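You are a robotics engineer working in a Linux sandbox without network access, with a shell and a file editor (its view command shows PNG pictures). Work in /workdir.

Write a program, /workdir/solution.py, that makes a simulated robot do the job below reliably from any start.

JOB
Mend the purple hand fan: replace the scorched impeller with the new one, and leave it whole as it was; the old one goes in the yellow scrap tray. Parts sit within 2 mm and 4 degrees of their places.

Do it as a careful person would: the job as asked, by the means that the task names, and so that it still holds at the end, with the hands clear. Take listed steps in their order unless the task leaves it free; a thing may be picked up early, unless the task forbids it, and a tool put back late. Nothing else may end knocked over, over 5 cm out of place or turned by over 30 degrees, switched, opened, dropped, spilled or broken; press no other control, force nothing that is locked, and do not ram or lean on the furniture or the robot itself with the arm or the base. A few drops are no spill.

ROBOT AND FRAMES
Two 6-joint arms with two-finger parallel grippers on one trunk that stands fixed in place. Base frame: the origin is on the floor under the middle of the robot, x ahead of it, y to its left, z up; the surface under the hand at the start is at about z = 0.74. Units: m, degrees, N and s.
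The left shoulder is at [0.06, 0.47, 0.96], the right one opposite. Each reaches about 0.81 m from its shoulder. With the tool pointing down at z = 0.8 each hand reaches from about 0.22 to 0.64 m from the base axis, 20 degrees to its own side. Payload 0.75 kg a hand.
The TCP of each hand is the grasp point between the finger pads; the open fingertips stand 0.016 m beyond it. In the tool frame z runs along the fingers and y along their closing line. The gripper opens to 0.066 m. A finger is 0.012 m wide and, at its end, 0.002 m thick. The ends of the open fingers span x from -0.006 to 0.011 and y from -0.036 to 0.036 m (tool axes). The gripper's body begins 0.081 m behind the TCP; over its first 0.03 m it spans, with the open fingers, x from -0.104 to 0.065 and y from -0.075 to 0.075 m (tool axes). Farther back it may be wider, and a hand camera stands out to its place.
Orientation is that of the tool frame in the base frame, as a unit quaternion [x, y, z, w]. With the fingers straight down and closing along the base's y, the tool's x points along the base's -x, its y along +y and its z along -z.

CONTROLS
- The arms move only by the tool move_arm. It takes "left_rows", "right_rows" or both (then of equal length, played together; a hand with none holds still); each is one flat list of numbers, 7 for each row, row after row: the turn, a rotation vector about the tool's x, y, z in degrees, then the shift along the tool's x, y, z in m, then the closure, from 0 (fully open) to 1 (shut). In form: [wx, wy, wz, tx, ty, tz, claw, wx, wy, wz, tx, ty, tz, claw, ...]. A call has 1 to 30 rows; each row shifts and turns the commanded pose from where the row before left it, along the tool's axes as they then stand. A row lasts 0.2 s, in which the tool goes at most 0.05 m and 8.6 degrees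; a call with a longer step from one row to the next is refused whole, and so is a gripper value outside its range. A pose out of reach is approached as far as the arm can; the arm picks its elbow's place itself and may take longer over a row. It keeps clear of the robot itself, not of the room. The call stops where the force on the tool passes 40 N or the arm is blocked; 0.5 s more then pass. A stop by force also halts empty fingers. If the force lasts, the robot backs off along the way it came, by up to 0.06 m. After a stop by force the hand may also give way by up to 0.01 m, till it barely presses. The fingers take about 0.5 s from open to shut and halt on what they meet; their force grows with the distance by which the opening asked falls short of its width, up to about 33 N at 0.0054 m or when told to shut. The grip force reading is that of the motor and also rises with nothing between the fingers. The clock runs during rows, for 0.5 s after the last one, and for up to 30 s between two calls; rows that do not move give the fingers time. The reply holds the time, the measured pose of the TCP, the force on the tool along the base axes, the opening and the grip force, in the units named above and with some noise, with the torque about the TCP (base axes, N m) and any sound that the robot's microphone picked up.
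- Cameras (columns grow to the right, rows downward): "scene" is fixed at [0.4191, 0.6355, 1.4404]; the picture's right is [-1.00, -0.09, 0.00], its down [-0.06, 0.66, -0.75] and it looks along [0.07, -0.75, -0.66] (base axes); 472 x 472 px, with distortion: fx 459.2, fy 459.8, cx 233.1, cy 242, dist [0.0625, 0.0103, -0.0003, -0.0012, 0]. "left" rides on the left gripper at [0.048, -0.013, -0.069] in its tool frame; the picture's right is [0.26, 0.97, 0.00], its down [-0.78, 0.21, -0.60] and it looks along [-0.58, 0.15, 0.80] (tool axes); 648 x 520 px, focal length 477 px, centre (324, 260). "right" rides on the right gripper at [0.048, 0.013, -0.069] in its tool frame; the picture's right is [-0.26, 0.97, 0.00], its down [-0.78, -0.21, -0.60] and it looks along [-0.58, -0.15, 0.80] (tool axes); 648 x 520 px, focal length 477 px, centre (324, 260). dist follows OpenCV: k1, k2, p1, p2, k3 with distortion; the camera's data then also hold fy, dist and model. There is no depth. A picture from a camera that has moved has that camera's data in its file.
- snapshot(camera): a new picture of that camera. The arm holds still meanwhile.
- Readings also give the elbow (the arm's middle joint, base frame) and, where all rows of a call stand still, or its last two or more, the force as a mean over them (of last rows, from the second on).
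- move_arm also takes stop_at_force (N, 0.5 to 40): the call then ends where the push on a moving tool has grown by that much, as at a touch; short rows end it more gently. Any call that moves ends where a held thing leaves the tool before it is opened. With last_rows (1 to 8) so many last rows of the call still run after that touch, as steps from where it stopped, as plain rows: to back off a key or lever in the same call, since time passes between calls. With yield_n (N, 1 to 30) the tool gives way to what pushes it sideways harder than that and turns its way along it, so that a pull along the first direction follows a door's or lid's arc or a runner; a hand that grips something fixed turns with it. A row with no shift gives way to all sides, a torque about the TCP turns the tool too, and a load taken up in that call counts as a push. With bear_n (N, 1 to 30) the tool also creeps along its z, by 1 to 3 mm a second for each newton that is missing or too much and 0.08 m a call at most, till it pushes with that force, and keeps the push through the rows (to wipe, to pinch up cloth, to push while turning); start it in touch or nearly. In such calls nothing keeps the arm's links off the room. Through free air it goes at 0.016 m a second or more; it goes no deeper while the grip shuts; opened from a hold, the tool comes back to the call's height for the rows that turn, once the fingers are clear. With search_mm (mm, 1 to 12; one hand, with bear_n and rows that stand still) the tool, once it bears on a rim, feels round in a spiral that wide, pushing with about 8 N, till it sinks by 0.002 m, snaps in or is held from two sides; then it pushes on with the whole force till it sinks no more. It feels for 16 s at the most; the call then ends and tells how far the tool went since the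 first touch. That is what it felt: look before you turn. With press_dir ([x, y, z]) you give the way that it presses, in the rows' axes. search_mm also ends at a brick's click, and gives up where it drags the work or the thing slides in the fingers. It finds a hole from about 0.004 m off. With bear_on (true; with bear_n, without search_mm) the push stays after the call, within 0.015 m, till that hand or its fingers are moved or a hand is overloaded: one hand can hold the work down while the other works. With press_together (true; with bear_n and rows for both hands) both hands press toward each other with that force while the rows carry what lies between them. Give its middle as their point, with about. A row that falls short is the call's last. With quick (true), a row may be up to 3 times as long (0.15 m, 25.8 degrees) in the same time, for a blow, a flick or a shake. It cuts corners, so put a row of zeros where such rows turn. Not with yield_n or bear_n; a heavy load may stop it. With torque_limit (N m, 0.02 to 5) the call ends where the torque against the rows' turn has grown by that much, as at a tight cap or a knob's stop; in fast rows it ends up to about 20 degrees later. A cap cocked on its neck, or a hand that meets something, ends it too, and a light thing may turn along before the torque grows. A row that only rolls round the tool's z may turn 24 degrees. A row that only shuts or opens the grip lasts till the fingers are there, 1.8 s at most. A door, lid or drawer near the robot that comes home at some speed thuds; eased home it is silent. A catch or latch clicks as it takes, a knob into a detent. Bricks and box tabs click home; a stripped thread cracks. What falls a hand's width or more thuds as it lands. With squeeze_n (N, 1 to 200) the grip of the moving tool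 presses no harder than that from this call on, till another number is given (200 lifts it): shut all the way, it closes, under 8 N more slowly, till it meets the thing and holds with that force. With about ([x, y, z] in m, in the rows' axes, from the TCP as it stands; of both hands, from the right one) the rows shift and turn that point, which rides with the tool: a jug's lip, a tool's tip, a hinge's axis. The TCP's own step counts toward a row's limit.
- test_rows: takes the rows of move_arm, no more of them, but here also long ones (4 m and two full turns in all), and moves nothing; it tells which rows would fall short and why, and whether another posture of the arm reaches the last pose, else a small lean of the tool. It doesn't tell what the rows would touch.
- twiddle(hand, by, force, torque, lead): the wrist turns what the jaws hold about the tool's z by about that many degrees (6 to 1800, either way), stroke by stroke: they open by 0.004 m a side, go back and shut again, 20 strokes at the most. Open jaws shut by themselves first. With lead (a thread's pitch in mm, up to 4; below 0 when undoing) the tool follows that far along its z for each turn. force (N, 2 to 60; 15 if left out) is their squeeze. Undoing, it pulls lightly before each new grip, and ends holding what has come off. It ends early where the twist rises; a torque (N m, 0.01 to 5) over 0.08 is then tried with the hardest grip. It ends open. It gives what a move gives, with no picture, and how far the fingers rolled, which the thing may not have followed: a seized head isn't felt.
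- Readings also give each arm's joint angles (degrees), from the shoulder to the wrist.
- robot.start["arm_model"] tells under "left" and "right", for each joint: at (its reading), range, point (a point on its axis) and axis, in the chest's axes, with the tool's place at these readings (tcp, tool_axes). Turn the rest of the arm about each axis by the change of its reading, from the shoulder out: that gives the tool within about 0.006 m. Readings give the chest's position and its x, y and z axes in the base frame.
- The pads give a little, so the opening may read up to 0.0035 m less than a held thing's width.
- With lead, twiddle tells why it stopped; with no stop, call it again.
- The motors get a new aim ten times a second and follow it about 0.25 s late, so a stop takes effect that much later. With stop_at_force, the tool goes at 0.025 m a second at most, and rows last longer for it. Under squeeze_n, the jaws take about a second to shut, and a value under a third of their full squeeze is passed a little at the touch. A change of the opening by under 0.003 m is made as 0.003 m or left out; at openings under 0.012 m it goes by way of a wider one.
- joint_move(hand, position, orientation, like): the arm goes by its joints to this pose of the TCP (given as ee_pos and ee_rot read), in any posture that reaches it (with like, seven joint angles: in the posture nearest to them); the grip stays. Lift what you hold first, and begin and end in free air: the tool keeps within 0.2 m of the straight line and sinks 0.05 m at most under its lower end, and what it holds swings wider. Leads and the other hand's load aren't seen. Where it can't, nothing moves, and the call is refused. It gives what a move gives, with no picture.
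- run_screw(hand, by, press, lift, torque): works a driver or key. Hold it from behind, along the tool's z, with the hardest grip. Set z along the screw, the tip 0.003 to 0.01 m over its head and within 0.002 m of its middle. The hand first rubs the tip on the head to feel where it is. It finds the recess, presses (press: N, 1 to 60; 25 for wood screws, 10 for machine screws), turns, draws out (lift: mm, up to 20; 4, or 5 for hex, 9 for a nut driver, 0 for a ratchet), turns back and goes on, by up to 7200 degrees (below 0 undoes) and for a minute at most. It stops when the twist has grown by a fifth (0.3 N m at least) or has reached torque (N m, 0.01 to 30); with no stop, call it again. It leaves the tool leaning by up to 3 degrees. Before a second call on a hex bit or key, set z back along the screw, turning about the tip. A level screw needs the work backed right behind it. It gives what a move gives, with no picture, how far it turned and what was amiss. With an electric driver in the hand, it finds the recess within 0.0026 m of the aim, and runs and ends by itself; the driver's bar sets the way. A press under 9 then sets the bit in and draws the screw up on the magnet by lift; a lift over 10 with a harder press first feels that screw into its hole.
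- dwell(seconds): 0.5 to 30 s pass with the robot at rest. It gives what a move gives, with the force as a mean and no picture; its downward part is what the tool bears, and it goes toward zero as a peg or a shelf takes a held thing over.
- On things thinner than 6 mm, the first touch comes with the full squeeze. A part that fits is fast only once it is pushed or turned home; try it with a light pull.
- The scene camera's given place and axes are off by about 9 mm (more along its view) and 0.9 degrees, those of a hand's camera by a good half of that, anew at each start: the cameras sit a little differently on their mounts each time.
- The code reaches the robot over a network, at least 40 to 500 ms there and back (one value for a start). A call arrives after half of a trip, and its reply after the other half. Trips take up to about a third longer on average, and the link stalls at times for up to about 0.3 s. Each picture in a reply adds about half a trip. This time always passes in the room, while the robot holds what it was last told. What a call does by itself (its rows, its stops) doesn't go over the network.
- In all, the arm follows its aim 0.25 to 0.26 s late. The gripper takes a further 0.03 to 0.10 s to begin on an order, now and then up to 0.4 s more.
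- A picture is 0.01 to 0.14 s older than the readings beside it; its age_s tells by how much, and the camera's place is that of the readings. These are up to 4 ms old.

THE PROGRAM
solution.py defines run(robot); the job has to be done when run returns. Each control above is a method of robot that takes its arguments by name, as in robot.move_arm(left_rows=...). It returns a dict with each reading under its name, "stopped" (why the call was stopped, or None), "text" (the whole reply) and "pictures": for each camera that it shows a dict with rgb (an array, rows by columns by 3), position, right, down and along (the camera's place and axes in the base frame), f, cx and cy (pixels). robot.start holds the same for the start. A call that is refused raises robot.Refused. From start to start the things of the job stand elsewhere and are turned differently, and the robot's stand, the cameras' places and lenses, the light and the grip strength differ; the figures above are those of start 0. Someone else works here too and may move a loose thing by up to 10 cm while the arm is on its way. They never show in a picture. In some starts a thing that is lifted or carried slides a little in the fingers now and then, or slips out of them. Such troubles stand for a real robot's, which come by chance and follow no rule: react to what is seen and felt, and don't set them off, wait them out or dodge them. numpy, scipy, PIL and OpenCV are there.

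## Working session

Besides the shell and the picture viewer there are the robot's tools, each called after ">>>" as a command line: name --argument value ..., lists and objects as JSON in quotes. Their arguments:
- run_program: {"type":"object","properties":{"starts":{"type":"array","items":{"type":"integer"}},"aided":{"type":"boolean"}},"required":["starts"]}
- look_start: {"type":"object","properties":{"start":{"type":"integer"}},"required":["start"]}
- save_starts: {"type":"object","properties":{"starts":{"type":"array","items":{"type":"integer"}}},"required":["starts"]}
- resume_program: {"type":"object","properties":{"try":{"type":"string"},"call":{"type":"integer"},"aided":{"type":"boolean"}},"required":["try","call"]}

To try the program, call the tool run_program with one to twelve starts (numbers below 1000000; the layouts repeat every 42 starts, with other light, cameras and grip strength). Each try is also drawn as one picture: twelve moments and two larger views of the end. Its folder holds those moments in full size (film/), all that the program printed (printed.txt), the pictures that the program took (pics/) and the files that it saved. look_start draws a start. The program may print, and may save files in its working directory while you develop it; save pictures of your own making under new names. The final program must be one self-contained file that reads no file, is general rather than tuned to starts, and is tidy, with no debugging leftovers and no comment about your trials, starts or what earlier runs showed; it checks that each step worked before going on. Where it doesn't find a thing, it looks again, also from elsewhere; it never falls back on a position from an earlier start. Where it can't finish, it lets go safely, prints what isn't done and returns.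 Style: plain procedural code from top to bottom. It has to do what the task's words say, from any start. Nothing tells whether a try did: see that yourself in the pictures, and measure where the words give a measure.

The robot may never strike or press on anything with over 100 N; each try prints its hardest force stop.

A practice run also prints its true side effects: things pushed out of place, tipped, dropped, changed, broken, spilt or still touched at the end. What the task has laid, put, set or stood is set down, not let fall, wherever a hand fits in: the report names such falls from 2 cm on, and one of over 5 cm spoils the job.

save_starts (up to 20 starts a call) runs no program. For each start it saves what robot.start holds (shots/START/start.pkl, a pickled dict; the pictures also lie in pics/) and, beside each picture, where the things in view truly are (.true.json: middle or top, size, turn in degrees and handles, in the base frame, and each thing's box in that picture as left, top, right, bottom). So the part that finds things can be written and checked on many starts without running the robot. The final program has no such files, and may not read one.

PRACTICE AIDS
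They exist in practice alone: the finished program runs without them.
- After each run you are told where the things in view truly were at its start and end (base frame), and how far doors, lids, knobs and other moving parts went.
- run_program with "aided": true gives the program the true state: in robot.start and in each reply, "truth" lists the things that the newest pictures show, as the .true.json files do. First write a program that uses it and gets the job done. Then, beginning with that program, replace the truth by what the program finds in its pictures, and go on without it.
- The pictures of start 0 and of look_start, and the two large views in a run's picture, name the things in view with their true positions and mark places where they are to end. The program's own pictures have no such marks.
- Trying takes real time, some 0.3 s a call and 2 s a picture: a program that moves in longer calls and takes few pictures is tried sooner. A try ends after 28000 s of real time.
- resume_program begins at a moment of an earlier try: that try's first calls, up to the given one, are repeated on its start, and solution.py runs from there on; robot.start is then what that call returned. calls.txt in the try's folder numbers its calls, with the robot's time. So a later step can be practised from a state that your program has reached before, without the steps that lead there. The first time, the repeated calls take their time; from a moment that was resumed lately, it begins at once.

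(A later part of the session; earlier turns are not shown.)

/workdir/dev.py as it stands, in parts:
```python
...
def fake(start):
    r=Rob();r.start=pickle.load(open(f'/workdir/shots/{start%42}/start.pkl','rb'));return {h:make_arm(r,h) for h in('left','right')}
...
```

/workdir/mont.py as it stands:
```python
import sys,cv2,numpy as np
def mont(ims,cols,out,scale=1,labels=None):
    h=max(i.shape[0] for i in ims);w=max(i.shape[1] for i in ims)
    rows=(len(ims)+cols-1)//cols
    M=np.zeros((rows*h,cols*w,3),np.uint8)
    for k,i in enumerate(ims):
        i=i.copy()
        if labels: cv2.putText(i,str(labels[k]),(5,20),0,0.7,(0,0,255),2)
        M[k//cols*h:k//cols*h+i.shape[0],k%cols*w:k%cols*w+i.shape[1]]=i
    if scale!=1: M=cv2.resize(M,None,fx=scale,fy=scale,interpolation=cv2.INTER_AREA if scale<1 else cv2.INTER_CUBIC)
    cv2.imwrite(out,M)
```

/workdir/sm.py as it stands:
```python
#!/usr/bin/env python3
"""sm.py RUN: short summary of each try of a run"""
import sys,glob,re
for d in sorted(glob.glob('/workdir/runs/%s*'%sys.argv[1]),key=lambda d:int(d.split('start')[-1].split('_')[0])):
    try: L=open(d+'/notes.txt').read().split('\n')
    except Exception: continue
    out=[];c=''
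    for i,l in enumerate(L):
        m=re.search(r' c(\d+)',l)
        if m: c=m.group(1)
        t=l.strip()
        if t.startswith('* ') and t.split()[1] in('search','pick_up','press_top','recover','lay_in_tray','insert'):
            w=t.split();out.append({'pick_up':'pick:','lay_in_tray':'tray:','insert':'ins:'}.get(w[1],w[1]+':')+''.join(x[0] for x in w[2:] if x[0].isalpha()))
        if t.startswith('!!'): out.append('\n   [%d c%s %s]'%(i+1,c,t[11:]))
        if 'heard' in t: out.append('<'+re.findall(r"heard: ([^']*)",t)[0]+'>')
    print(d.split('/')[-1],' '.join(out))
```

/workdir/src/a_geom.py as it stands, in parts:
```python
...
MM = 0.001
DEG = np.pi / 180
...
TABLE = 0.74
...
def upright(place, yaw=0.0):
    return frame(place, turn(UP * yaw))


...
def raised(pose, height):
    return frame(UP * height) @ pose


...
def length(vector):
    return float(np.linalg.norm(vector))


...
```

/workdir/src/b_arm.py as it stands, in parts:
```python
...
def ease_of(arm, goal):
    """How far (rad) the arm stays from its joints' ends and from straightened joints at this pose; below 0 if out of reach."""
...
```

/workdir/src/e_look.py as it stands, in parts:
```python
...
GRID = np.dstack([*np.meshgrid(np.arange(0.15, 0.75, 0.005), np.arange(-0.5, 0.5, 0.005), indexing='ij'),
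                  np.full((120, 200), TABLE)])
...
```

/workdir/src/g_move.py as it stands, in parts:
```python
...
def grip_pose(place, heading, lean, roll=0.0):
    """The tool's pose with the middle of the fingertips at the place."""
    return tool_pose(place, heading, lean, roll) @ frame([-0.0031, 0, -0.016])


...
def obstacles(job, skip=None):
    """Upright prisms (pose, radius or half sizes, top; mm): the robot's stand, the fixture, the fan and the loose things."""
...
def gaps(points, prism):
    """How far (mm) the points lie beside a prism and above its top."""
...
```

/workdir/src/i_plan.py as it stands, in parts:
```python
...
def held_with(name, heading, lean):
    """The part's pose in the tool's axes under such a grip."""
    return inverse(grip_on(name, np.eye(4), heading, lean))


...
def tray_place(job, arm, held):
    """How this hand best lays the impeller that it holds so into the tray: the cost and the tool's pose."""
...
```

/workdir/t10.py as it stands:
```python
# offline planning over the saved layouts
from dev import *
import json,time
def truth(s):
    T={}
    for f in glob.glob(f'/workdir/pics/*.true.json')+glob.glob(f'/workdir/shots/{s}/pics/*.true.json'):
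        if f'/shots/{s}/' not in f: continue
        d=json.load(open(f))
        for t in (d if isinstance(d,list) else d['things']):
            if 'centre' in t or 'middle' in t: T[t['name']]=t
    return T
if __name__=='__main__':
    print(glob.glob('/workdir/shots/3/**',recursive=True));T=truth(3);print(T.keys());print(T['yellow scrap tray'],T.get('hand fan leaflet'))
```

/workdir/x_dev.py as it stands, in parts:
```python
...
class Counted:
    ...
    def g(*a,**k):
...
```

>>> run_program --starts '[0,1,3,4,5,6]' --aided true

```text
start 0: the program ran to its end; ended at 428 s after 282 calls; force stops 0; side effects: none; picture: runs/016_start0/film.png
truly, at the start (base frame, m): air duct middle [0.455, 0.095, 0.792], turned -90.0 degrees; new impeller middle [0.58, 0.071, 0.747], turned -72.0 degrees; rear cup middle [0.455, 0.095, 0.796], turned -90.0 degrees; scorched impeller middle [0.455, 0.095, 0.791], turned -90.0 degrees; yellow scrap tray top [0.57, -0.055, 0.744], turned -90.0 degrees; rejected hand fan middle [0.455, 0.038, 0.768], turned -90.0 degrees; yellow scrap tray middle [0.57, -0.055, 0.752], turned -90.0 degrees; guide pillar middle [0.56, -0.378, 0.766], turned -90.0 degrees
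truly, at the end (base frame, m): air duct middle [0.456, 0.095, 0.792], turned -90.0 degrees; new impeller middle [0.455, 0.095, 0.791], turned -91.0 degrees; rear cup middle [0.455, 0.095, 0.796], turned -90.0 degrees; scorched impeller middle [0.576, -0.056, 0.751], turned -135.0 degrees; yellow scrap tray top [0.572, -0.054, 0.744], turned -90.0 degrees; guide pillar middle [0.56, -0.378, 0.766], turned -90.0 degrees; guide pillar middle [0.56, -0.423, 0.766], turned -90.0 degrees; guide pillar middle [0.56, -0.468, 0.766], turned -90.0 degrees; pillar block middle [0.56, -0.445, 0.748], turned -90.0 degrees; guide pillar middle [0.56, -0.513, 0.766], turned -90.0 degrees; rejected hand fan middle [0.455, 0.038, 0.768], turned -90.0 degrees; core insert middle [0.645, -0.43, 0.756], turned -90.0 degrees
The fan is mended and the scorched impeller lies in the tray.

start 1: the program ran to its end; ended at 510 s after 253 calls; force stops 0; side effects: rw scorched was dropped, not set down; picture: runs/016_start1/film.png
truly, at the start (base frame, m): air duct middle [0.455, 0.095, 0.792], turned -90.0 degrees; new impeller middle [0.495, -0.203, 0.747], turned 137.0 degrees; rear cup middle [0.455, 0.095, 0.796], turned -90.0 degrees; scorched impeller middle [0.455, 0.095, 0.791], turned -90.0 degrees; yellow scrap tray top [0.57, -0.055, 0.744], turned -90.0 degrees; rejected hand fan middle [0.455, 0.038, 0.768], turned -90.0 degrees; yellow scrap tray middle [0.57, -0.055, 0.752], turned -90.0 degrees; guide pillar middle [0.56, -0.378, 0.766], turned -90.0 degrees
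truly, at the end (base frame, m): air duct middle [0.513, 0.2, 0.753], turned -75.0 degrees; new impeller middle [0.495, -0.203, 0.747], turned 137.0 degrees; rear cup middle [0.342, 0.114, 0.754], turned -97.0 degrees; yellow scrap tray top [0.57, -0.055, 0.744], turned -90.0 degrees; guide pillar middle [0.56, -0.378, 0.766], turned -90.0 degrees; guide pillar middle [0.56, -0.423, 0.766], turned -90.0 degrees; guide pillar middle [0.56, -0.468, 0.766], turned -90.0 degrees; pillar block middle [0.56, -0.445, 0.748], turned -90.0 degrees; guide pillar middle [0.56, -0.513, 0.766], turned -90.0 degrees; rejected hand fan middle [0.455, 0.038, 0.768], turned -90.0 degrees; core insert middle [0.645, -0.43, 0.756], turned -90.0 degrees
Trouble: the fan is not seen in its fixture
Trouble: the tray is not found
Trouble: the tray is not found
Trouble: the tray is not found
Trouble: the tray is not found
Trouble: the tray is not found
Trouble: the old impeller slipped out of the fingers
Not done: put the scorched impeller in the tray; fit the new impeller; put back the air duct; put back the rear cup

start 3: the program ran to its end; ended at 552 s after 422 calls; force stops 0; side effects: none; picture: runs/016_start3/film.png
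truly, at the start (base frame, m): air duct middle [0.405, 0.145, 0.792], turned -90.0 degrees; new impeller middle [0.352, -0.093, 0.747], turned 118.0 degrees; rear cup middle [0.405, 0.145, 0.796], turned -90.0 degrees; scorched impeller middle [0.405, 0.145, 0.791], turned -90.0 degrees; yellow scrap tray top [0.52, -0.005, 0.744], turned -90.0 degrees; rejected hand fan middle [0.405, 0.088, 0.768], turned -90.0 degrees; yellow scrap tray middle [0.52, -0.005, 0.752], turned -90.0 degrees
truly, at the end (base frame, m): air duct middle [0.406, 0.145, 0.792], turned -90.0 degrees; new impeller middle [0.406, 0.145, 0.791], turned 116.0 degrees; rear cup middle [0.527, 0.128, 0.754], turned -81.0 degrees; scorched impeller middle [0.536, 0.007, 0.751], turned -91.0 degrees; yellow scrap tray top [0.523, -0.003, 0.744], turned -90.0 degrees; guide pillar middle [0.51, -0.373, 0.766], turned -90.0 degrees; guide pillar middle [0.51, -0.328, 0.766], turned -90.0 degrees; guide pillar middle [0.51, -0.418, 0.766], turned -90.0 degrees; guide pillar middle [0.51, -0.463, 0.766], turned -90.0 degrees; pillar block middle [0.51, -0.395, 0.748], turned -90.0 degrees; rejected hand fan middle [0.405, 0.088, 0.768], turned -90.0 degrees; core insert middle [0.595, -0.38, 0.756], turned -90.0 degrees; core insert middle [0.595, -0.455, 0.756], turned -90.0 degrees
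Trouble: the right hand does not see the fan
Trouble: the fan is not seen in its fixture
Trouble: the head is not seen under the cup
Trouble: the head is not seen under the cup
Trouble: the head is not seen under the cup
Trouble: the head is not seen under the cup
Trouble: the cup does not come to rest on the table
Trouble: the head is not seen under the cup
Not done: put back the rear cup

start 4: the simulator could not run this start; take another

start 5: the program ran to its end; ended at 388 s after 261 calls; force stops 0; side effects: none; picture: runs/016_start5/film.png
truly, at the start (base frame, m): air duct middle [0.405, 0.095, 0.792], turned -90.0 degrees; new impeller middle [0.299, 0.001, 0.747], turned 123.0 degrees; rear cup middle [0.405, 0.095, 0.796], turned -90.0 degrees; scorched impeller middle [0.405, 0.095, 0.791], turned -90.0 degrees; yellow scrap tray top [0.52, -0.055, 0.744], turned -90.0 degrees; yellow scrap tray middle [0.52, -0.055, 0.752], turned -90.0 degrees; rejected hand fan middle [0.405, 0.038, 0.768], turned -90.0 degrees; guide pillar middle [0.51, -0.377, 0.766], turned -90.0 degrees; guide pillar middle [0.51, -0.422, 0.766], turned -90.0 degrees; pillar block middle [0.51, -0.445, 0.748], turned -90.0 degrees; hand fan leaflet middle [0.751, 0.027, 0.873], turned -104.0 degrees
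truly, at the end (base frame, m): air duct middle [0.406, 0.095, 0.792], turned -90.0 degrees; new impeller middle [0.406, 0.095, 0.791], turned 115.0 degrees; rear cup middle [0.406, 0.095, 0.796], turned -90.0 degrees; scorched impeller middle [0.534, -0.046, 0.751], turned -94.0 degrees; yellow scrap tray top [0.52, -0.054, 0.744], turned -90.0 degrees; guide pillar middle [0.51, -0.377, 0.766], turned -90.0 degrees; guide pillar middle [0.51, -0.422, 0.766], turned -90.0 degrees; guide pillar middle [0.51, -0.467, 0.766], turned -90.0 degrees; pillar block middle [0.51, -0.445, 0.748], turned -90.0 degrees; guide pillar middle [0.51, -0.512, 0.766], turned -90.0 degrees; core insert middle [0.595, -0.43, 0.756], turned -90.0 degrees; rejected hand fan middle [0.405, 0.038, 0.768], turned -90.0 degrees; core insert middle [0.595, -0.505, 0.756], turned -90.0 degrees
Trouble: the fan is not seen in its fixture
The fan is mended and the scorched impeller lies in the tray.

start 6: the simulator could not run this start; take another
```

```bash
cd /workdir; ./sm.py 016
```

```text
016_start0 <pop> <pop> pick:oir tray:r pick:nil ins:ni <snap> pick:dl ins:d pick:cl ins:c <snap>
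016_start1 <pop> 
   [73 c48 the fan is not seen in its fixture] recover:c <pop> pick:oir search:t search:t 
   [250 c163 the tray is not found] recover:oi search:t search:t 
   [282 c181 the tray is not found] recover:oi search:t search:t 
   [314 c199 the tray is not found] recover:oi search:t search:t 
   [346 c217 the tray is not found] recover:oi search:t search:t 
   [378 c235 the tray is not found] recover:oi search:t search:t <thud> 
   [403 c249 the old impeller slipped out of the fingers] recover:oi
016_start3 
   [31 c22 the right hand does not see the fan] recover:t <pop> 
   [105 c68 the fan is not seen in its fixture] recover:c <pop> tray:l pick:nil ins:ni <snap> pick:dl ins:d pick:cl ins:c 
   [391 c253 the head is not seen under the cup] recover:c pick:cl ins:c 
   [446 c286 the head is not seen under the cup] recover:c pick:cl ins:c 
   [503 c320 the head is not seen under the cup] recover:c pick:cl ins:c 
   [561 c355 the head is not seen under the cup] recover:c 
   [577 c364 the cup does not come to rest on the table] recover:c pick:cl ins:c 
   [639 c403 the head is not seen under the cup] recover:c
016_start4 <pop> 
   [76 c48 the fan is not seen in its fixture] recover:c <pop> 
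   [178 c115 there is no free place for the old impeller] recover:oi
016_start5 <pop> 
   [72 c45 the fan is not seen in its fixture] recover:c <pop> tray:l pick:nil ins:ni press_top:ni <snap> pick:dl ins:d pick:cl ins:c <snap>
016_start6 <pop> <pop> 
   [168 c112 there is no free place for the old impeller] recover:oi
```

```bash
cd /workdir; for s in 4 6; do ls runs/016_start$s | grep -v '^s0' | tr '\n' ' '; tail -12 runs/016_start$s/notes.txt | cut -c1-170; cat runs/016_start$s/printed.txt | tail -5; done; for s in 0 1 3 4 5 6; do stat -c '%y %n' runs/016_start$s/s001.png $(ls runs/016_start$s/s0*.png | tail -1) runs/016_start$s/notes.txt; done
```

```text
notes.txt pics printed.txt solution.py     > l c109 t171 tip [505.3  89.2  56.1] F [ 3.4 -2.1 -3. ] R19 w34.9   
    > l c110 t173 tip [504.8  90.5  63. ] F [ 4.4 -2.9 -2.5] R18 w34.9   
    # s23 c111 old(506 95 60 y0 t1) fan(505 38 6 y0 t0)
    = sight_held True in hand [ 3.5  0.  18.2]; world [505.   90.4  60.8] y-0.6 t1.1
    = sight_fan True bias [-1.7 -3.4 -2.8  3.2  0.1 -2.8] body [-0.8 -0.3 -0.1] off [0. 0. 0. 0. 0. 0.] [100  89] [16, 59]
  > r c112 t177 tip [504.5  19.5  48. ] F [-2.6 -2.3  7.4]  w0.0   
  > r c113 t179 tip [503.5  17.8  82.5] F [ 4.6  5.8 -4.5]  w0.0   
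  > r c114 t182 tip [ 275.1 -358.7  246.8] F [4.1 2.1 1.1]  w0.0   
  > r c115 t184 tip [ 275.1 -359.   246.8] F [1.5 0.2 0.5]  w65.9   
  * set_down  left 
    !! Trouble there is no free place for the old impeller
* recover  old impeller
Trouble: the fan is not seen in its fixture
Trouble: there is no free place for the old impeller
notes.txt pics printed.txt solution.py     > l c106 t190 tip [455.2 142.5  55.8] F [-0.1  0.9 -2.8] R21 w34.8   
    > l c107 t192 tip [455.3 140.5  62.5] F [-0.4  0.6 -4.2] R21 w34.8   
    # s21 c108 old(455 144 60 y0 t0)
    = sight_held True in hand [ 2.1  0.  18. ]; world [456.4 139.5  60.8] y-0.6 t0.3
    = sight_fan True bias [ 1.8  1.3  0.5 -1.3  2.2  2.1] body [-0.8  0.5 -0.1] off [0. 0. 0. 0. 0. 0.] [100  91] [22, 59]
  > r c109 t197 tip [457.4  71.7  47.1] F [-2.3 -2.8  6.7]  w0.0   
  > r c110 t199 tip [456.8  69.3  80.5] F [ 5.8  6.7 -4.8]  w0.0   
  > r c111 t203 tip [ 275.6 -358.1  244.8] F [3.5 3.1 1.6]  w0.0   
  > r c112 t205 tip [ 275.8 -358.1  244.7] F [ 1.7 -0.1  0.2]  w65.7   
  * set_down  left 
    !! Trouble there is no free place for the old impeller
* recover  old impeller
Trouble: there is no free place for the old impeller
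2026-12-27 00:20:02.188094562 +0000 runs/016_start0/s001.png
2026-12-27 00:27:42.872116586 +0000 runs/016_start0/s051.png
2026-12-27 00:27:44.348116656 +0000 runs/016_start0/notes.txt
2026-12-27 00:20:02.476094576 +0000 runs/016_start1/s001.png
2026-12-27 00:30:14.352123828 +0000 runs/016_start1/s061.png
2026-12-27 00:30:19.436124071 +0000 runs/016_start1/notes.txt
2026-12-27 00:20:02.228094564 +0000 runs/016_start3/s001.png
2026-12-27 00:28:41.976119411 +0000 runs/016_start3/s088.png
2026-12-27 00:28:44.220119519 +0000 runs/016_start3/notes.txt
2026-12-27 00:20:19.268095379 +0000 runs/016_start4/s001.png
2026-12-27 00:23:21.660104098 +0000 runs/016_start4/s023.png
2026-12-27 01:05:44.624225668 +0000 runs/016_start4/notes.txt
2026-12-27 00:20:21.100095466 +0000 runs/016_start5/s001.png
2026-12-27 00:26:22.196112729 +0000 runs/016_start5/s045.png
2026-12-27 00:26:23.908546009 +0000 runs/016_start5/notes.txt
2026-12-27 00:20:01.956094551 +0000 runs/016_start6/s001.png
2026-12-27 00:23:27.220104364 +0000 runs/016_start6/s021.png
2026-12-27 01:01:15.404212797 +0000 runs/016_start6/notes.txt
```

```bash
cd /workdir; for s in 1 3 4 5; do grep -B4 'not seen in its fix' runs/016_start$s/notes.txt | cut -c1-190; done; grep -B4 'head is not seen' runs/016_start3/notes.txt | cut -c1-190 | head -20;  grep -B8 'does not see' runs/016_start3/notes.txt | cut -c1-190
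```

```text
    > l c47 t86 tip [455.2  97.9  84.2] F [-0.5  0.7 -3.9] R18 w59.2   
    # s11 c48 cup(456 96 75 y0 t0) duct(454 95 39 y0 t0) old(454 95 44 y0 t0) fan(454 38 6 y0 t0)
    = sight_held True in hand [ 5.2  0.2 25.4]; world [455.6  97.8  74.5] y-0.8 t0.5
    = sight_fan False bias [-2.2 -2.7 -2.   1.7 -2.   1.4] body [-0.9 -0.1 -0.1] off [ 0.1  0.   0.  -0.   0.   0. ] [100  73 100] [14, 11, 4]
    !! Trouble the fan is not seen in its fixture
    > l c67 t97 tip [408.3 143.2  84.4] F [-0.5 -0.4 -2.9] R18 w59.1   
    # s20 c68 cup(406 145 76 y0 t0) duct(405 145 39 y0 t0)
    = sight_held True in hand [ 6.6  0.1 23.5]; world [407.4 144.3  76.2] y0.2 t0.3
    = sight_fan False bias [ 1.8  0.4  0.6 -1.6  1.   3.1] body [-0.3  0.7 -0.1] off [-0.  -0.2  0.   0.  -0.   0. ] [100  69 100] [11, 9, 2]
    !! Trouble the fan is not seen in its fixture
    > l c47 t80 tip [505.5  92.5  82. ] F [ 0.7 -0.2 -4.1] R17 w59.0   
    # s12 c48 cup(506 98 75 y1 t0)
    = sight_held True in hand [ 6.4  0.1 22.5]; world [504.5  93.6  74.8] y0.1 t0.4
    = sight_fan False bias [-1.3 -3.1 -3.4  3.2 -0.  -2.7] body [-0.5 -0.3 -0.1] off [ 0.1  0.2 -0.  -0.   0.  -0. ] [100  83 100] [11, 15, 3]
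    !! Trouble the fan is not seen in its fixture
    > l c44 t74 tip [404.2  90.4  84.1] F [-0.4 -0.4 -4.1] R18 w59.2   
    # s11 c45 cup(405 94 76 y0 t0)
    = sight_held True in hand [ 5.2  0.  24.4]; world [404.3  90.3  75.4] y-0.1 t0.7
    = sight_fan False bias [ 1.   0.3 -2.2  0.2  0.6  0.9] body [-0.4  0.8  0. ] off [ 0.  0.  0.  0.  0. -0.] [100  83 100] [14, 15, 6]
    !! Trouble the fan is not seen in its fixture
    > l c252 t334 tip [408.  145.3  89.6] F [-4.7  3.1  0.4]  w59.1   
    # s54 c253 cup(406 146 80 y0 t1)
    = sight_held True in hand [ 5.5 -0.  25.5]; world [408.  145.2  79.9] y-0.1 t0.2
    = sight_fan False bias [ 1.7  0.4  0.9 -1.7  1.   3.1] body [ 0.  -0.1 -0.4] off [ 0.1 -0.1  0.   0.   0.   0. ] [100  69 100] [12, 11, 3]
    !! Trouble the head is not seen under the cup
--
    > l c285 t376 tip [407.1 142.7  87.7] F [-4.8  3.4 -0.1]  w59.1   
    # s61 c286 cup(405 145 80 y0 t1)
    = sight_held True in hand [ 5.5  0.  23. ]; world [406.7 143.1  80.4] y-0.1 t0.3
    = sight_fan False bias [ 1.9  0.6  0.4 -1.5  1.   3. ] body [-0.1  0.1 -0.4] off [ 0.1 -0.2  0.   0.   0.   0. ] [100  77  80] [13, 10, 4]
    !! Trouble the head is not seen under the cup
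--
    > l c319 t418 tip [407.3 146.4  88.1] F [-4.5  4.7  1. ]  w59.1   
    # s69 c320 cup(405 148 80 y0 t0)
    = sight_held True in hand [ 5.3 -0.  24.2]; world [407.2 146.4  79.6] y0.0 t0.3
    = sight_fan False bias [ 1.6  0.5  0.7 -1.7  1.1  3.1] body [ 0.  -0.1 -0.4] off [ 0.1 -0.   0.   0.   0.   0. ] [100  75 100] [12, 12, 2]
    !! Trouble the head is not seen under the cup
--
    > l c354 t461 tip [411.3 144.   90.5] F [-5.3  3.3  0.9]  w59.1   
    # s77 c355 cup(409 145 83 y0 t1)
  = anchor_fixture [407.5 143.9   0. ] y-0.0 t0.0
  > l c18 t24 tip [275.7 359.1 246. ] F [ 3.6 -0.7  0.1]  w66.0   
  > r c19 t27 tip [337.5   7.8 152.3] F [-4.8 -7.3 -0.8]  w66.0   
  # s8 c20
  = sight_fan False bias [-1.4  3.7 -1.8 -2.3 -3.4  3.1] body [-0.6  0.1 -0.1] off [-0.  -0.  -0.1 -0.  -0.  -1.2] [49 20 99] [27, 9, 133]
  > r c21 t29 tip [315.6 -16.4 184.3] F [ 4.4  7.2 -0.7]  w66.0   
  # s9 c22
  = sight_fan False bias [ 0.2  2.7 -1.5 -2.2 -3.5  3.7] body [-0.8 -0.2 -0.1] off [ 0.1 -0.   0.   0.   0.1 -0.5] [58 45 99] [46, 20, 133]
  !! Trouble the right hand does not see the fan
```

```bash
cd /workdir; sed -n 195,250p runs/016_start1/notes.txt | cut -c1-170; sed -n 395,410p runs/016_start1/notes.txt | cut -c1-200; ./vw.py 016_start3 8 9 54 -c 3 -s 0.8; cp v/o.png v/o1.png
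```

```text
  * pick_up  old impeller right 1.21 0.262
    > l c130 t260 tip [277.9 357.6 248.4] F [ 3.5 -1.4  0.1]  w50.0   
    * grasp  old impeller right 1.21 0.262
      > r c131 t261 tip [ 274.9 -357.7  247.4] F [ 0.8 -1.2  0.6]  w49.6   
      > r c132 t265 tip [358.2  22.5  35. ] F [-4.1 -5.3  1.1]  w49.6   
      # s25 c133
      = match_thing s25 old impeller [357.7  22.5   0.7] y-10.4 t0.2 0.95
      > r c134 t267 tip [356.7  22.8  22.3] F [ 0.  -1.8  1.7]  w49.6   
      # s26 c135
      = match_thing s26 old impeller [357.3  22.7   1. ] y-10.3 t0.4 0.91
      > r c136 t269 tip [356.4  22.2  21.6] F [ 1.9  2.2 -3. ]  w49.6   
      > r c137 t270 tip [356.5  22.1  21.9] F [ 2.1  4.7 -3.2]  w49.6   
      > r c138 t271 tip [356.3  23.6  24.4] F [ 4.5  7.5 -3.2]  w49.6   
      * lower right  
        > r c139 t273 tip [357.6  20.8   9. ] F [0.1 0.7 2.4]  w49.6   
        > r c140 t275 tip [357.8  20.1   6.2] F [-3.4 -6.6  2.3]  w49.6   
        > r c141 t277 tip [359.4  26.5   6.2] F [0.  1.9 1.9]  w49.6   
      = lower None
      > r c142 t278 tip [358.   24.8   4.4] F [ 2.6  4.2 -1. ]  w49.6   
      > r c143 t279 tip [355.8  22.6   1.8] F [ 4.   7.6 -3.3]  w49.6   
      > r c144 t281 tip [355.3  21.3   2. ] F [2.5 4.4 0.1]  w32.8 {'squeeze_n': 28}  
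    > r c145 t283 tip [355.3  21.1  19.8] F [ 2.4  4.4 -3.4]  w32.8   
    # s27 c146 old(359 21 18 y-7 t1)
    = sight_held True in hand [-0.   0.2 17.5]; world [356.9  24.1  19.2] y-8.2 t1.1
  * locate  tray right
    > l c147 t285 tip [276.3 360.  244.7] F [-1.2  0.1  0.8]  w50.0   
    > r c148 t287 tip [356.1  21.2  60.4] F [ 1.1  0.1 -3.8]  w32.8   
    > r c149 t290 tip [541.1 -84.  100.7] F [-9.1 -7.7 -0.3]  w32.8   
    # s28 c150 old(547 -84 97 y-28 t4)
    = match_thing s28 tray [568.3 -52.6  -0.1] y89.2 t0.3 0.00
    = match_thing s28 tray [569.  -52.6  -3.6] y89.3 t0.7 0.00
    * search  tray
      > r c151 t296 tip [ 275.6 -359.1  246.7] F [4.  2.4 0.2]  w32.8   
      > l c152 t297 tip [242.7 221.3 245.1] F [-3.8  3.7 -2.4]  w50.0   
      # s29 c153 old(282 -361 238 y-65 t13)
      > l c154 t300 tip [243.8  38.7 243.3] F [-3.5  8.  -2.8]  w50.0   
      # s30 c155 old(282 -362 238 y-65 t13)
      = match_thing s30 new impeller [498.8 170.8   0.7] y20.8 t0.1 0.00
      = match_thing s29 duct [502.1 181.   -8.1] y13.4 t1.6 0.86
      = match_thing s30 duct [504.2 183.9  -3.7] y14.8 t0.8 0.88
      = match_thing s30 tray [558.1 -75.  -12.1] y86.5 t4.0 0.96
    > l c156 t304 tip [275.2 357.2 248.8] F [ 3.8 -2.1  1.5]  w50.0   
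    > r c157 t308 tip [ 526.4 -100.8  100.8] F [-7.9 -6.1  0.3]  w32.8   
    # s31 c158 old(532 -101 98 y-28 t5)
    = match_thing s31 tray [570.1 -47.2  -3.5] y89.2 t0.2 0.00
    * search  tray
      > r c159 t313 tip [ 273.6 -359.8  246.4] F [3.3 2.9 1. ]  w32.8   
      > l c160 t315 tip [242.8 217.7 244.4] F [-4.1  4.7 -2.4]  w50.0   
      # s32 c161 old(280 -362 238 y-66 t13)
      > l c162 t318 tip [245.7  44.  247.4] F [-3.7  8.7 -3.3]  w50.0   
      # s33 c163 old(280 -362 237 y-66 t13)
      = match_thing s33 new impeller [520.  186.    0.8] y20.8 t0.0 0.00
      = match_thing s32 duct [503.4 180.8  -8.4] y14.8 t1.6 0.80
      = match_thing s33 duct [505.7 185.3  -5.4] y14.8 t0.8 0.85
      = match_thing s33 tray [558.5 -74.9 -13. ] y87.1 t3.5 0.97
    !! Trouble the tray is not found
      = match_thing s60 duct [510.5 187.  -12.1] y14.8 t1.8 0.87
      = match_thing s60 tray [558.3 -75.  -13.5] y87.0 t3.6 0.97
    > l c246 t496 tip [275.6 360.2 248.1] F [ 3.9 -1.8  2. ]  w66.0   
    > r c247 t500 tip [ 527.4 -101.   101.6] F [-9.3 -7.2  0.5]  w29.6   
    # s61 c248 old(534 -101 88 y-28 t3)
    = match_thing s61 tray [568.3 -95.2  -0.1] y89.2 t0.0 0.00
    * search  tray
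      > r c249 t504 tip [ 439.  -189.9  151.9] F [ 0.2 -0.2 -0.9]  w0.0  stopped in row 6 (right hand): the held thing left the tool; the commanded pose is now the measured one ['heard: thud', 'stoppe
      !! Trouble the old impeller slipped out of the fingers
* recover  old impeller
  > l c250 t505 tip [275.  360.8 247.3] F [ 1.1 -0.3  1.2]  w66.0   
  > l c251 t506 tip [275.  360.8 247.3] F [ 0.7 -0.6  1.2]  w66.0   
  > r c252 t508 tip [ 439.7 -190.7  151.8] F [0.8 0.8 0.9]  w66.0   
* withdraw  old impeller
  > r c253 t510 tip [ 275.8 -361.2  248.6] F [3.8 2.7 0.6]  w66.0   bash: ./vw.py: Permission denied
```

View /workdir/v/o1.png

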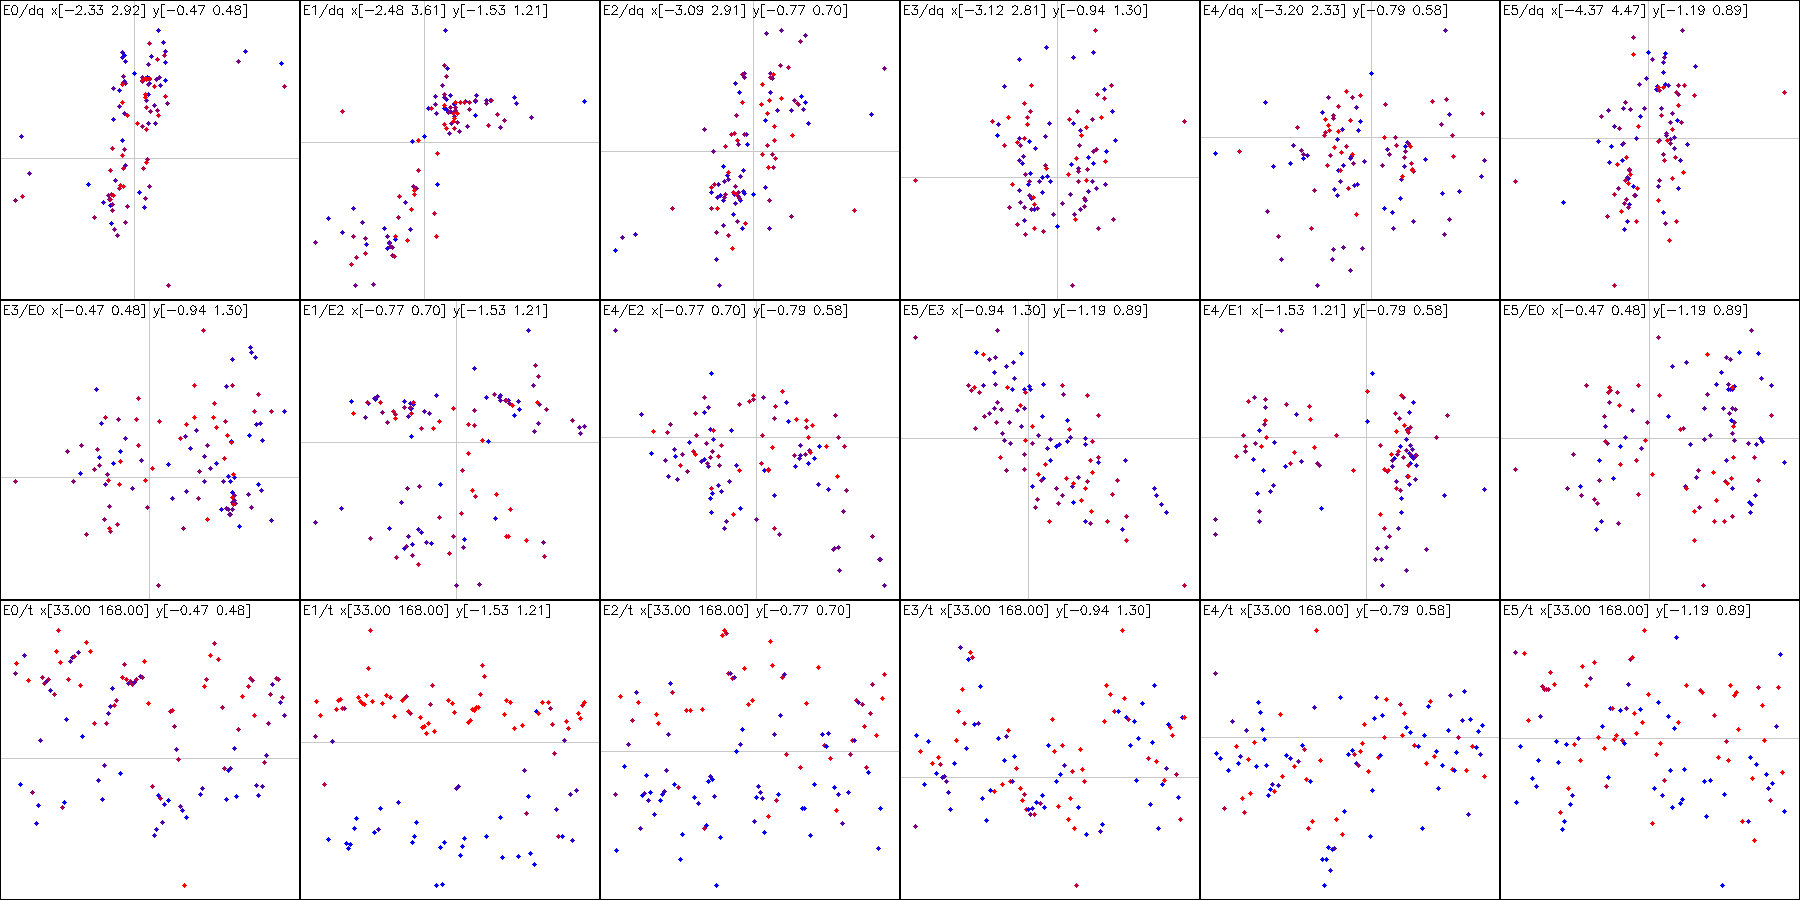

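```bash
cd /workdir; chmod +x vw.py; ./vw.py 016_start3 8 9 54 -c 3 -s 0.8; cp v/o.png v/o1.png; ./vw.py 016_start1 28 31 61 -c 3 -s 0.8; python3 -c "
import cv2,numpy as np
cv2.imwrite('v/o.png',np.vstack([cv2.imread('v/o1.png'),cv2.imread('v/o.png')]))"; grep -E '^ *# s' runs/016_start1/notes.txt | sed -n 28,70p | cut -c1-80 | tr '\n' ';'
```

```text
    # s28 c150 old(547 -84 97 y-28 t4);      # s29 c153 old(282 -361 238 y-65 t13);      # s30 c155 old(282 -362 238 y-65 t13);    # s31 c158 old(532 -101 98 y-28 t5);      # s32 c161 old(280 -362 238 y-66 t13);      # s33 c163 old(280 -362 237 y-66 t13);    # s34 c168 old(533 -102 100 y-28 t4);      # s35 c171 old(281 -361 230 y-64 t14);      # s36 c173;    # s37 c176 old(536 -101 90 y-27 t7);      # s38 c179 old(281 -361 232 y-64 t14);      # s39 c181;    # s40 c186 old(534 -101 89 y-27 t7);      # s41 c189 old(280 -359 231 y-64 t14);      # s42 c191;    # s43 c194 old(533 -101 91 y-27 t7);      # s44 c197 old(279 -361 229 y-64 t14);      # s45 c199 old(279 -362 229 y-64 t14);    # s46 c204 old(532 -101 90 y-27 t7);      # s47 c207 old(279 -360 228 y-64 t14);      # s48 c209;    # s49 c212 old(532 -104 91 y-27 t7);      # s50 c215 old(280 -359 231 y-64 t14);      # s51 c217 old(280 -359 230 y-64 t14);    # s52 c222 old(530 -101 92 y-27 t6);      # s53 c225 old(280 -359 231 y-64 t14);      # s54 c227;    # s55 c230 old(535 -102 90 y-28 t3);      # s56 c233 old(279 -362 228 y-65 t12);      # s57 c235;    # s58 c240 old(535 -101 89 y-27 t3);      # s59 c243 old(281 -361 227 y-66 t11);      # s60 c245 old(280 -362 227 y-66 t11);    # s61 c248 old(534 -101 88 y-28 t3);
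```

View /workdir/v/o.png

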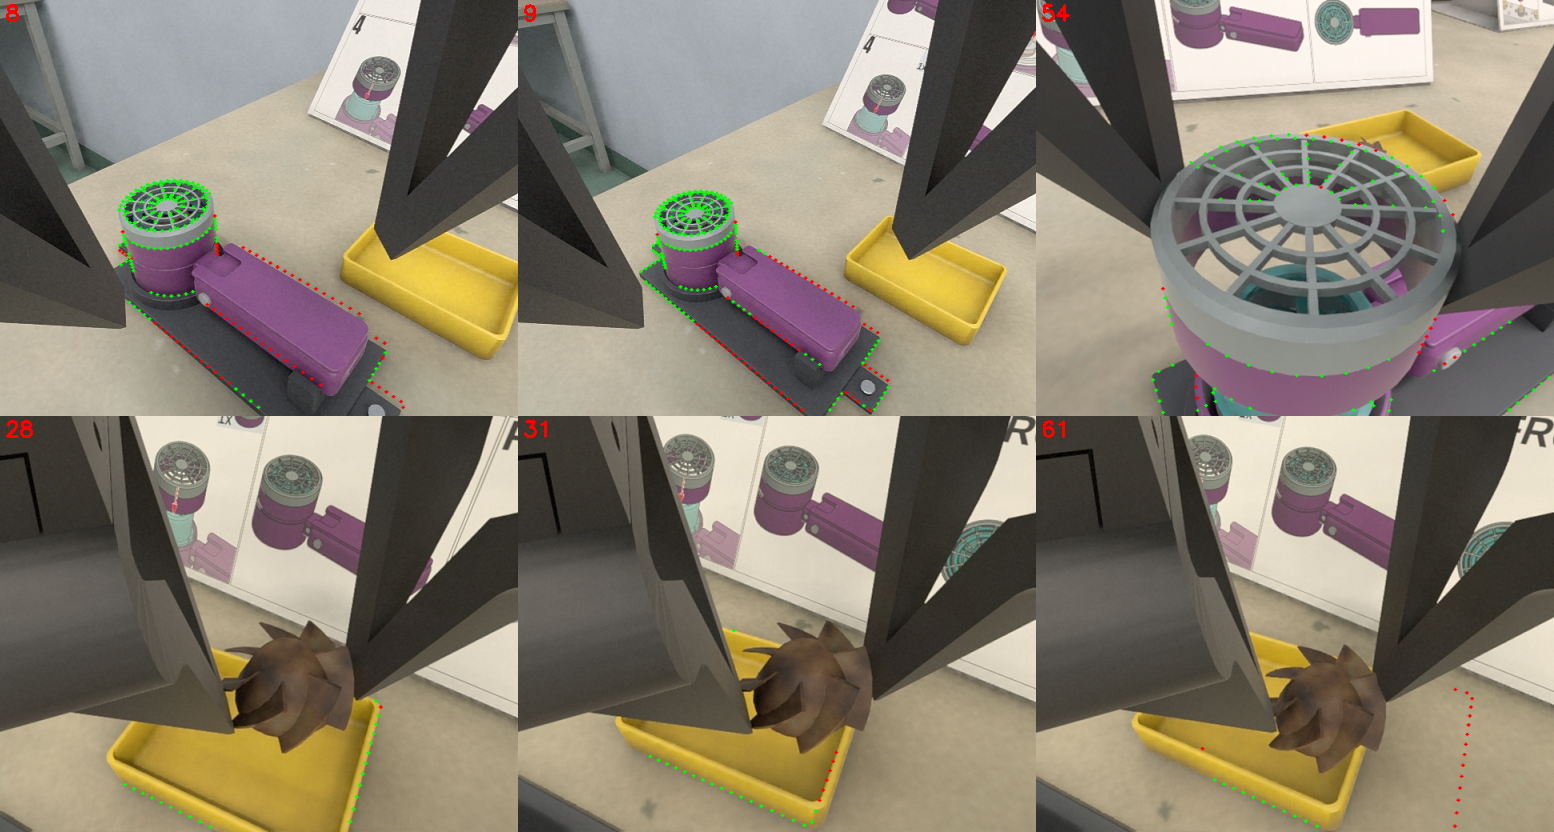

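```bash
cd /workdir; ls runs | tr '\n' ' '; cat > t11.py <<'E'
from t10 import *
for s in range(31):
    T=truth(s);g=lambda n:np.round(np.array(T[n]['centre'][:2])*1000).astype(int) if n in T else None
    tr=g('yellow scrap tray');n=g('new impeller')
    print(s,g('rear cup'),'tray',tr,'dL %d dR %d'%(length(tr-[60,470]),length(tr-[60,-470])),'new',n,n is not None and 'dL %d dR %d'%(length(n-[60,470]),length(n-[60,-470])))
E
python3 t11.py
```

```text
003_start0 004_start0 005_start0 005_start2 006_start2 007_start2 008_start2 009_start2 010_start1 010_start10 010_start11 010_start24 010_start25 010_start26 010_start29 010_start4 010_start7 010_start9 011_start1 011_start11 011_start24 011_start25 011_start29 011_start4 011_start7 011_start9 012_start2 013_start2 014_start2 015_start2 016_start0 016_start1 016_start3 016_start4 016_start5 016_start6 0 [455  95] tray [570 -55] dL 731 dR 657 new [580  71] dL 655 dR 750
1 [455  95] tray [570 -55] dL 731 dR 657 new [ 495 -203] dL 801 dR 510
2 [405  95] tray [520 -55] dL 698 dR 619 new [250   3] dL 504 dR 509
3 [405 145] tray [520  -5] dL 661 dR 654 new [352 -93] dL 634 dR 476Traceback (most recent call last):
  File "/workdir/t11.py", line 5, in <module>
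    print(s,g('rear cup'),'tray',tr,'dL %d dR %d'%(length(tr-[60,470]),length(tr-[60,-470])),'new',n,n is not None and 'dL %d dR %d'%(length(n-[60,470]),length(n-[60,-470])))
                                                          ~~^~~~~~~~~
TypeError: unsupported operand type(s) for -: 'NoneType' and 'list'
```

```bash
cd /workdir; cat > t11.py <<'E'
from t10 import *
for s in range(31):
    T=truth(s);g=lambda n:np.round(np.array(T[n]['centre'][:2])*1000).astype(int) if n in T else None
    c=g('rear cup');tr=g('yellow scrap tray');n=g('new impeller')
    D=lambda p:'dL %d dR %d'%(length(p-[60,470]),length(p-[60,-470])) if p is not None else ''
    print(s,c,D(c),'| tray',tr,D(tr),'| new',n,D(n))
E
python3 t11.py; grep -h 'match_thing.*tray' runs/016_start[46]/notes.txt; grep -h '# s1 ' runs/016_start[46]/notes.txt
```

```text
0 [455  95] dL 544 dR 689 | tray [570 -55] dL 731 dR 657 | new [580  71] dL 655 dR 750
1 [455  95] dL 544 dR 689 | tray [570 -55] dL 731 dR 657 | new [ 495 -203] dL 801 dR 510
2 [405  95] dL 509 dR 662 | tray [520 -55] dL 698 dR 619 | new [250   3] dL 504 dR 509
3 [405 145] dL 473 dR 705 | tray [520  -5] dL 661 dR 654 | new [352 -93] dL 634 dR 476
4 [505  95] dL 581 dR 719 | tray None  | new [ 498 -121] dL 735 dR 560
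5 [405  95] dL 509 dR 662 | tray [520 -55] dL 698 dR 619 | new [299   1] dL 526 dR 528
6 [455 145] dL 511 dR 730 | tray [570  -5] dL 696 dR 690 | new [357  92] dL 480 dR 635
7 [455 145] dL 511 dR 730 | tray [570  -5] dL 696 dR 690 | new [495 252] dL 486 dR 842
8 [355  95] dL 477 dR 637 | tray [470 -55] dL 666 dR 583 | new [465 181] dL 497 dR 766
9 [455  45] dL 580 dR 649 | tray [344  20] dL 532 dR 566 | new [ 358 -166] dL 702 dR 425
10 [455  45] dL 580 dR 649 | tray [ 570 -105] dL 768 dR 627 | new [ 350 -300] dL 822 dR 336
11 [405 145] dL 473 dR 705 | tray [520  -5] dL 661 dR 654 | new [237 100] dL 410 dR 596
12 [405  95] dL 509 dR 662 | tray [301 -96] dL 615 dR 444 | new [284 100] dL 432 dR 612
13 [355  95] dL 477 dR 637 | tray [470 -55] dL 666 dR 583 | new [243   4] dL 500 dR 508
14 [455 145] dL 511 dR 730 | tray [570  -5] dL 696 dR 690 | new [360 113] dL 466 dR 655
15 [355 195] dL 403 dR 727 | tray [470  45] dL 590 dR 658 | new [469 189] dL 496 dR 775
16 [355 145] dL 438 dR 682 | tray [470  -5] dL 627 dR 619 | new [499 164] dL 535 dR 771
17 [405  45] dL 547 dR 619 | tray [ 520 -105] dL 736 dR 587 | new [ 326 -245] dL 762 dR 348
18 [455 145] dL 511 dR 730 | tray [570  -5] dL 696 dR 690 | new [349  96] dL 472 dR 635
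19 [455 195] dL 481 dR 773 | tray [570  45] dL 663 dR 724 | new [428 -41] dL 629 dR 565
20 [405  45] dL 547 dR 619 | tray [ 520 -105] dL 736 dR 587 | new [ 277 -124] dL 632 dR 408
21 [405 145] dL 473 dR 705 | tray [520  -5] dL 661 dR 654 | new [321  21] dL 519 dR 556
22 [405  95] dL 509 dR 662 | tray [520 -55] dL 698 dR 619 | new [244  22] dL 484 dR 525
23 [405  45] dL 547 dR 619 | tray [ 520 -105] dL 736 dR 587 | new [ 431 -181] dL 749 dR 470
24 [355  95] dL 477 dR 637 | tray [ 328 -138] dL 664 dR 426 | new [236 139] dL 374 dR 633
25 [455  45] dL 580 dR 649 | tray [321 -52] dL 583 dR 492 | new [548 -38] dL 704 dR 651
26 [355  95] dL 477 dR 637 | tray [470 -55] dL 666 dR 583 | new [ 277 -237] dL 739 dR 318
27 [455  95] dL 544 dR 689 | tray [570 -55] dL 731 dR 657 | new [353  -3] dL 556 dR 551
28 [405 145] dL 473 dR 705 | tray [520  -5] dL 661 dR 654 | new [288   2] dL 520 dR 524
29 [405  -5] dL 587 dR 579 | tray [ 520 -155] dL 776 dR 557 | new [307  71] dL 469 dR 594
30 [405  95] dL 509 dR 662 | tray [520 -55] dL 698 dR 619 | new [541 113] dL 599 dR 755
  = match_thing s1 tray [634.5 -64.3  -4.4] y-90.0 t0.8 0.99
  = match_thing s2 tray [626.7 -68.6   5.5] y89.0 t1.5 0.97
  = match_thing s3 tray [597.9 -63.4   2.6] y-90.0 t1.5 0.95
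  = match_thing s4 tray [614.8 -70.1 -14.9] y87.6 t2.8 0.93
  = match_thing s1 tray [576.8  -6.2  -4.8] y-89.4 t2.0 0.96
  = match_thing s2 tray [574.6  -9.8  -1.6] y-90.0 t2.7 0.93
  = match_thing s3 tray [584.1  -7.4  -3.9] y89.9 t1.2 0.98
  = match_thing s4 tray [576.8  -5.4   0.7] y-89.0 t2.3 0.96
  # s1 c3 cup(505 95 42 y0 t0) duct(505 95 39 y0 t0) old(505 95 44 y0 t0) new(498 -121 0 y246 t0) fan(505 38 6 y0 t0)
  # s1 c3 cup(455 145 42 y0 t0) duct(455 145 39 y0 t0) old(455 145 44 y0 t0) new(357 92 0 y-49 t0) fan(455 88 6 y0 t0)
```

```bash
cd /workdir; cat > t12.py <<'E'
from t10 import *
def synth(s,fan=None,tray=None,new=None):
    T=truth(s);A=fake(s);g=lambda n:np.array(T[n]['centre'][:2]) if n in T else None
    c=g('rear cup') if fan is None else np.array(fan)*MM
    tr=np.array(tray)*MM if tray is not None else g('yellow scrap tray') if fan is None else None
    if tr is None: tr=c+[.115,-.15]
    n=g('new impeller') if new is None else np.array(new)*MM
    job=dict(A,fixture=upright([*c,TABLE]),body=np.eye(4),fitted=[],tight=set(),scrapped=False,places={'tray':upright([*tr,TABLE],90*DEG),'new impeller':upright([*n,TABLE],.3)})
    bare=((GRID[...,0]>.19)&(GRID[...,0]<c[0]+.22)&(GRID[...,1]>c[1]-.42)&(GRID[...,1]<c[1]+.2))
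    for p in obstacles(job): bare&=(gaps(GRID.reshape(-1,3),p)[0]>3).reshape(bare.shape)
    job['bare']=cv2.distanceTransform(np.pad(bare.astype('u1'),1),cv2.DIST_L2,5)[1:-1,1:-1]*5
    return job
if __name__=='__main__':
    job=synth(6);arm=job['right']
    for lean in range(0,61,10):
        ok=[d for d in range(250,800,5) if min(ease_of(arm,raised(grip_pose([.06+d*MM*.72,-.47+d*MM*.694,TABLE+.007],44*DEG,lean*DEG),h)) for h in(0,.07))>1.5*DEG]
        ok0=[d for d in range(250,800,5) if ease_of(arm,grip_pose([.06+d*MM*.72,-.47+d*MM*.694,TABLE+.007],44*DEG,lean*DEG))>1.5*DEG]
        print(lean,ok[:1],ok[-1:],ok0[:1],ok0[-1:])
    print(arm['range']/DEG,arm['points'])
    for h in('left','right'):
      for lean in range(15,46,5):
        t=time.time();print(h,lean,tray_place(job,job[h],held_with('old impeller',0,lean*DEG))[0],round(time.time()-t,2))
E
python3 t12.py
```

```text
0 [250] [590] [250] [590]
10 [290] [630] [290] [630]
20 [425] [660] [425] [660]
30 [550] [695] [550] [695]
40 [655] [715] [655] [715]
50 [735] [735] [735] [735]
60 [] [] [] []
[[-175.  175.]
 [-104.   70.]
 [   2.  178.]
 [-175.  175.]
 [-105.  126.]
 [-175.  175.]] [[ 0.06 -0.47  0.91]
 [ 0.06 -0.47  0.96]
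 [ 0.16 -0.33  1.21]
 [ 0.28 -0.17  1.18]
 [ 0.34 -0.09  1.17]
 [ 0.34 -0.1   1.07]]
left 15 25.638662897041613 0.68
left 20 21.89265882720461 0.54
left 25 inf 0.36
left 30 inf 0.2
left 35 inf 0.15
left 40 inf 0.16
left 45 inf 0.15
right 15 21.487791074051355 0.65
right 20 21.27264045632274 0.51
right 25 inf 0.34
right 30 27.404066119048252 0.19
right 35 21.957985394717834 0.16
right 40 inf 0.15
right 45 inf 0.15
```

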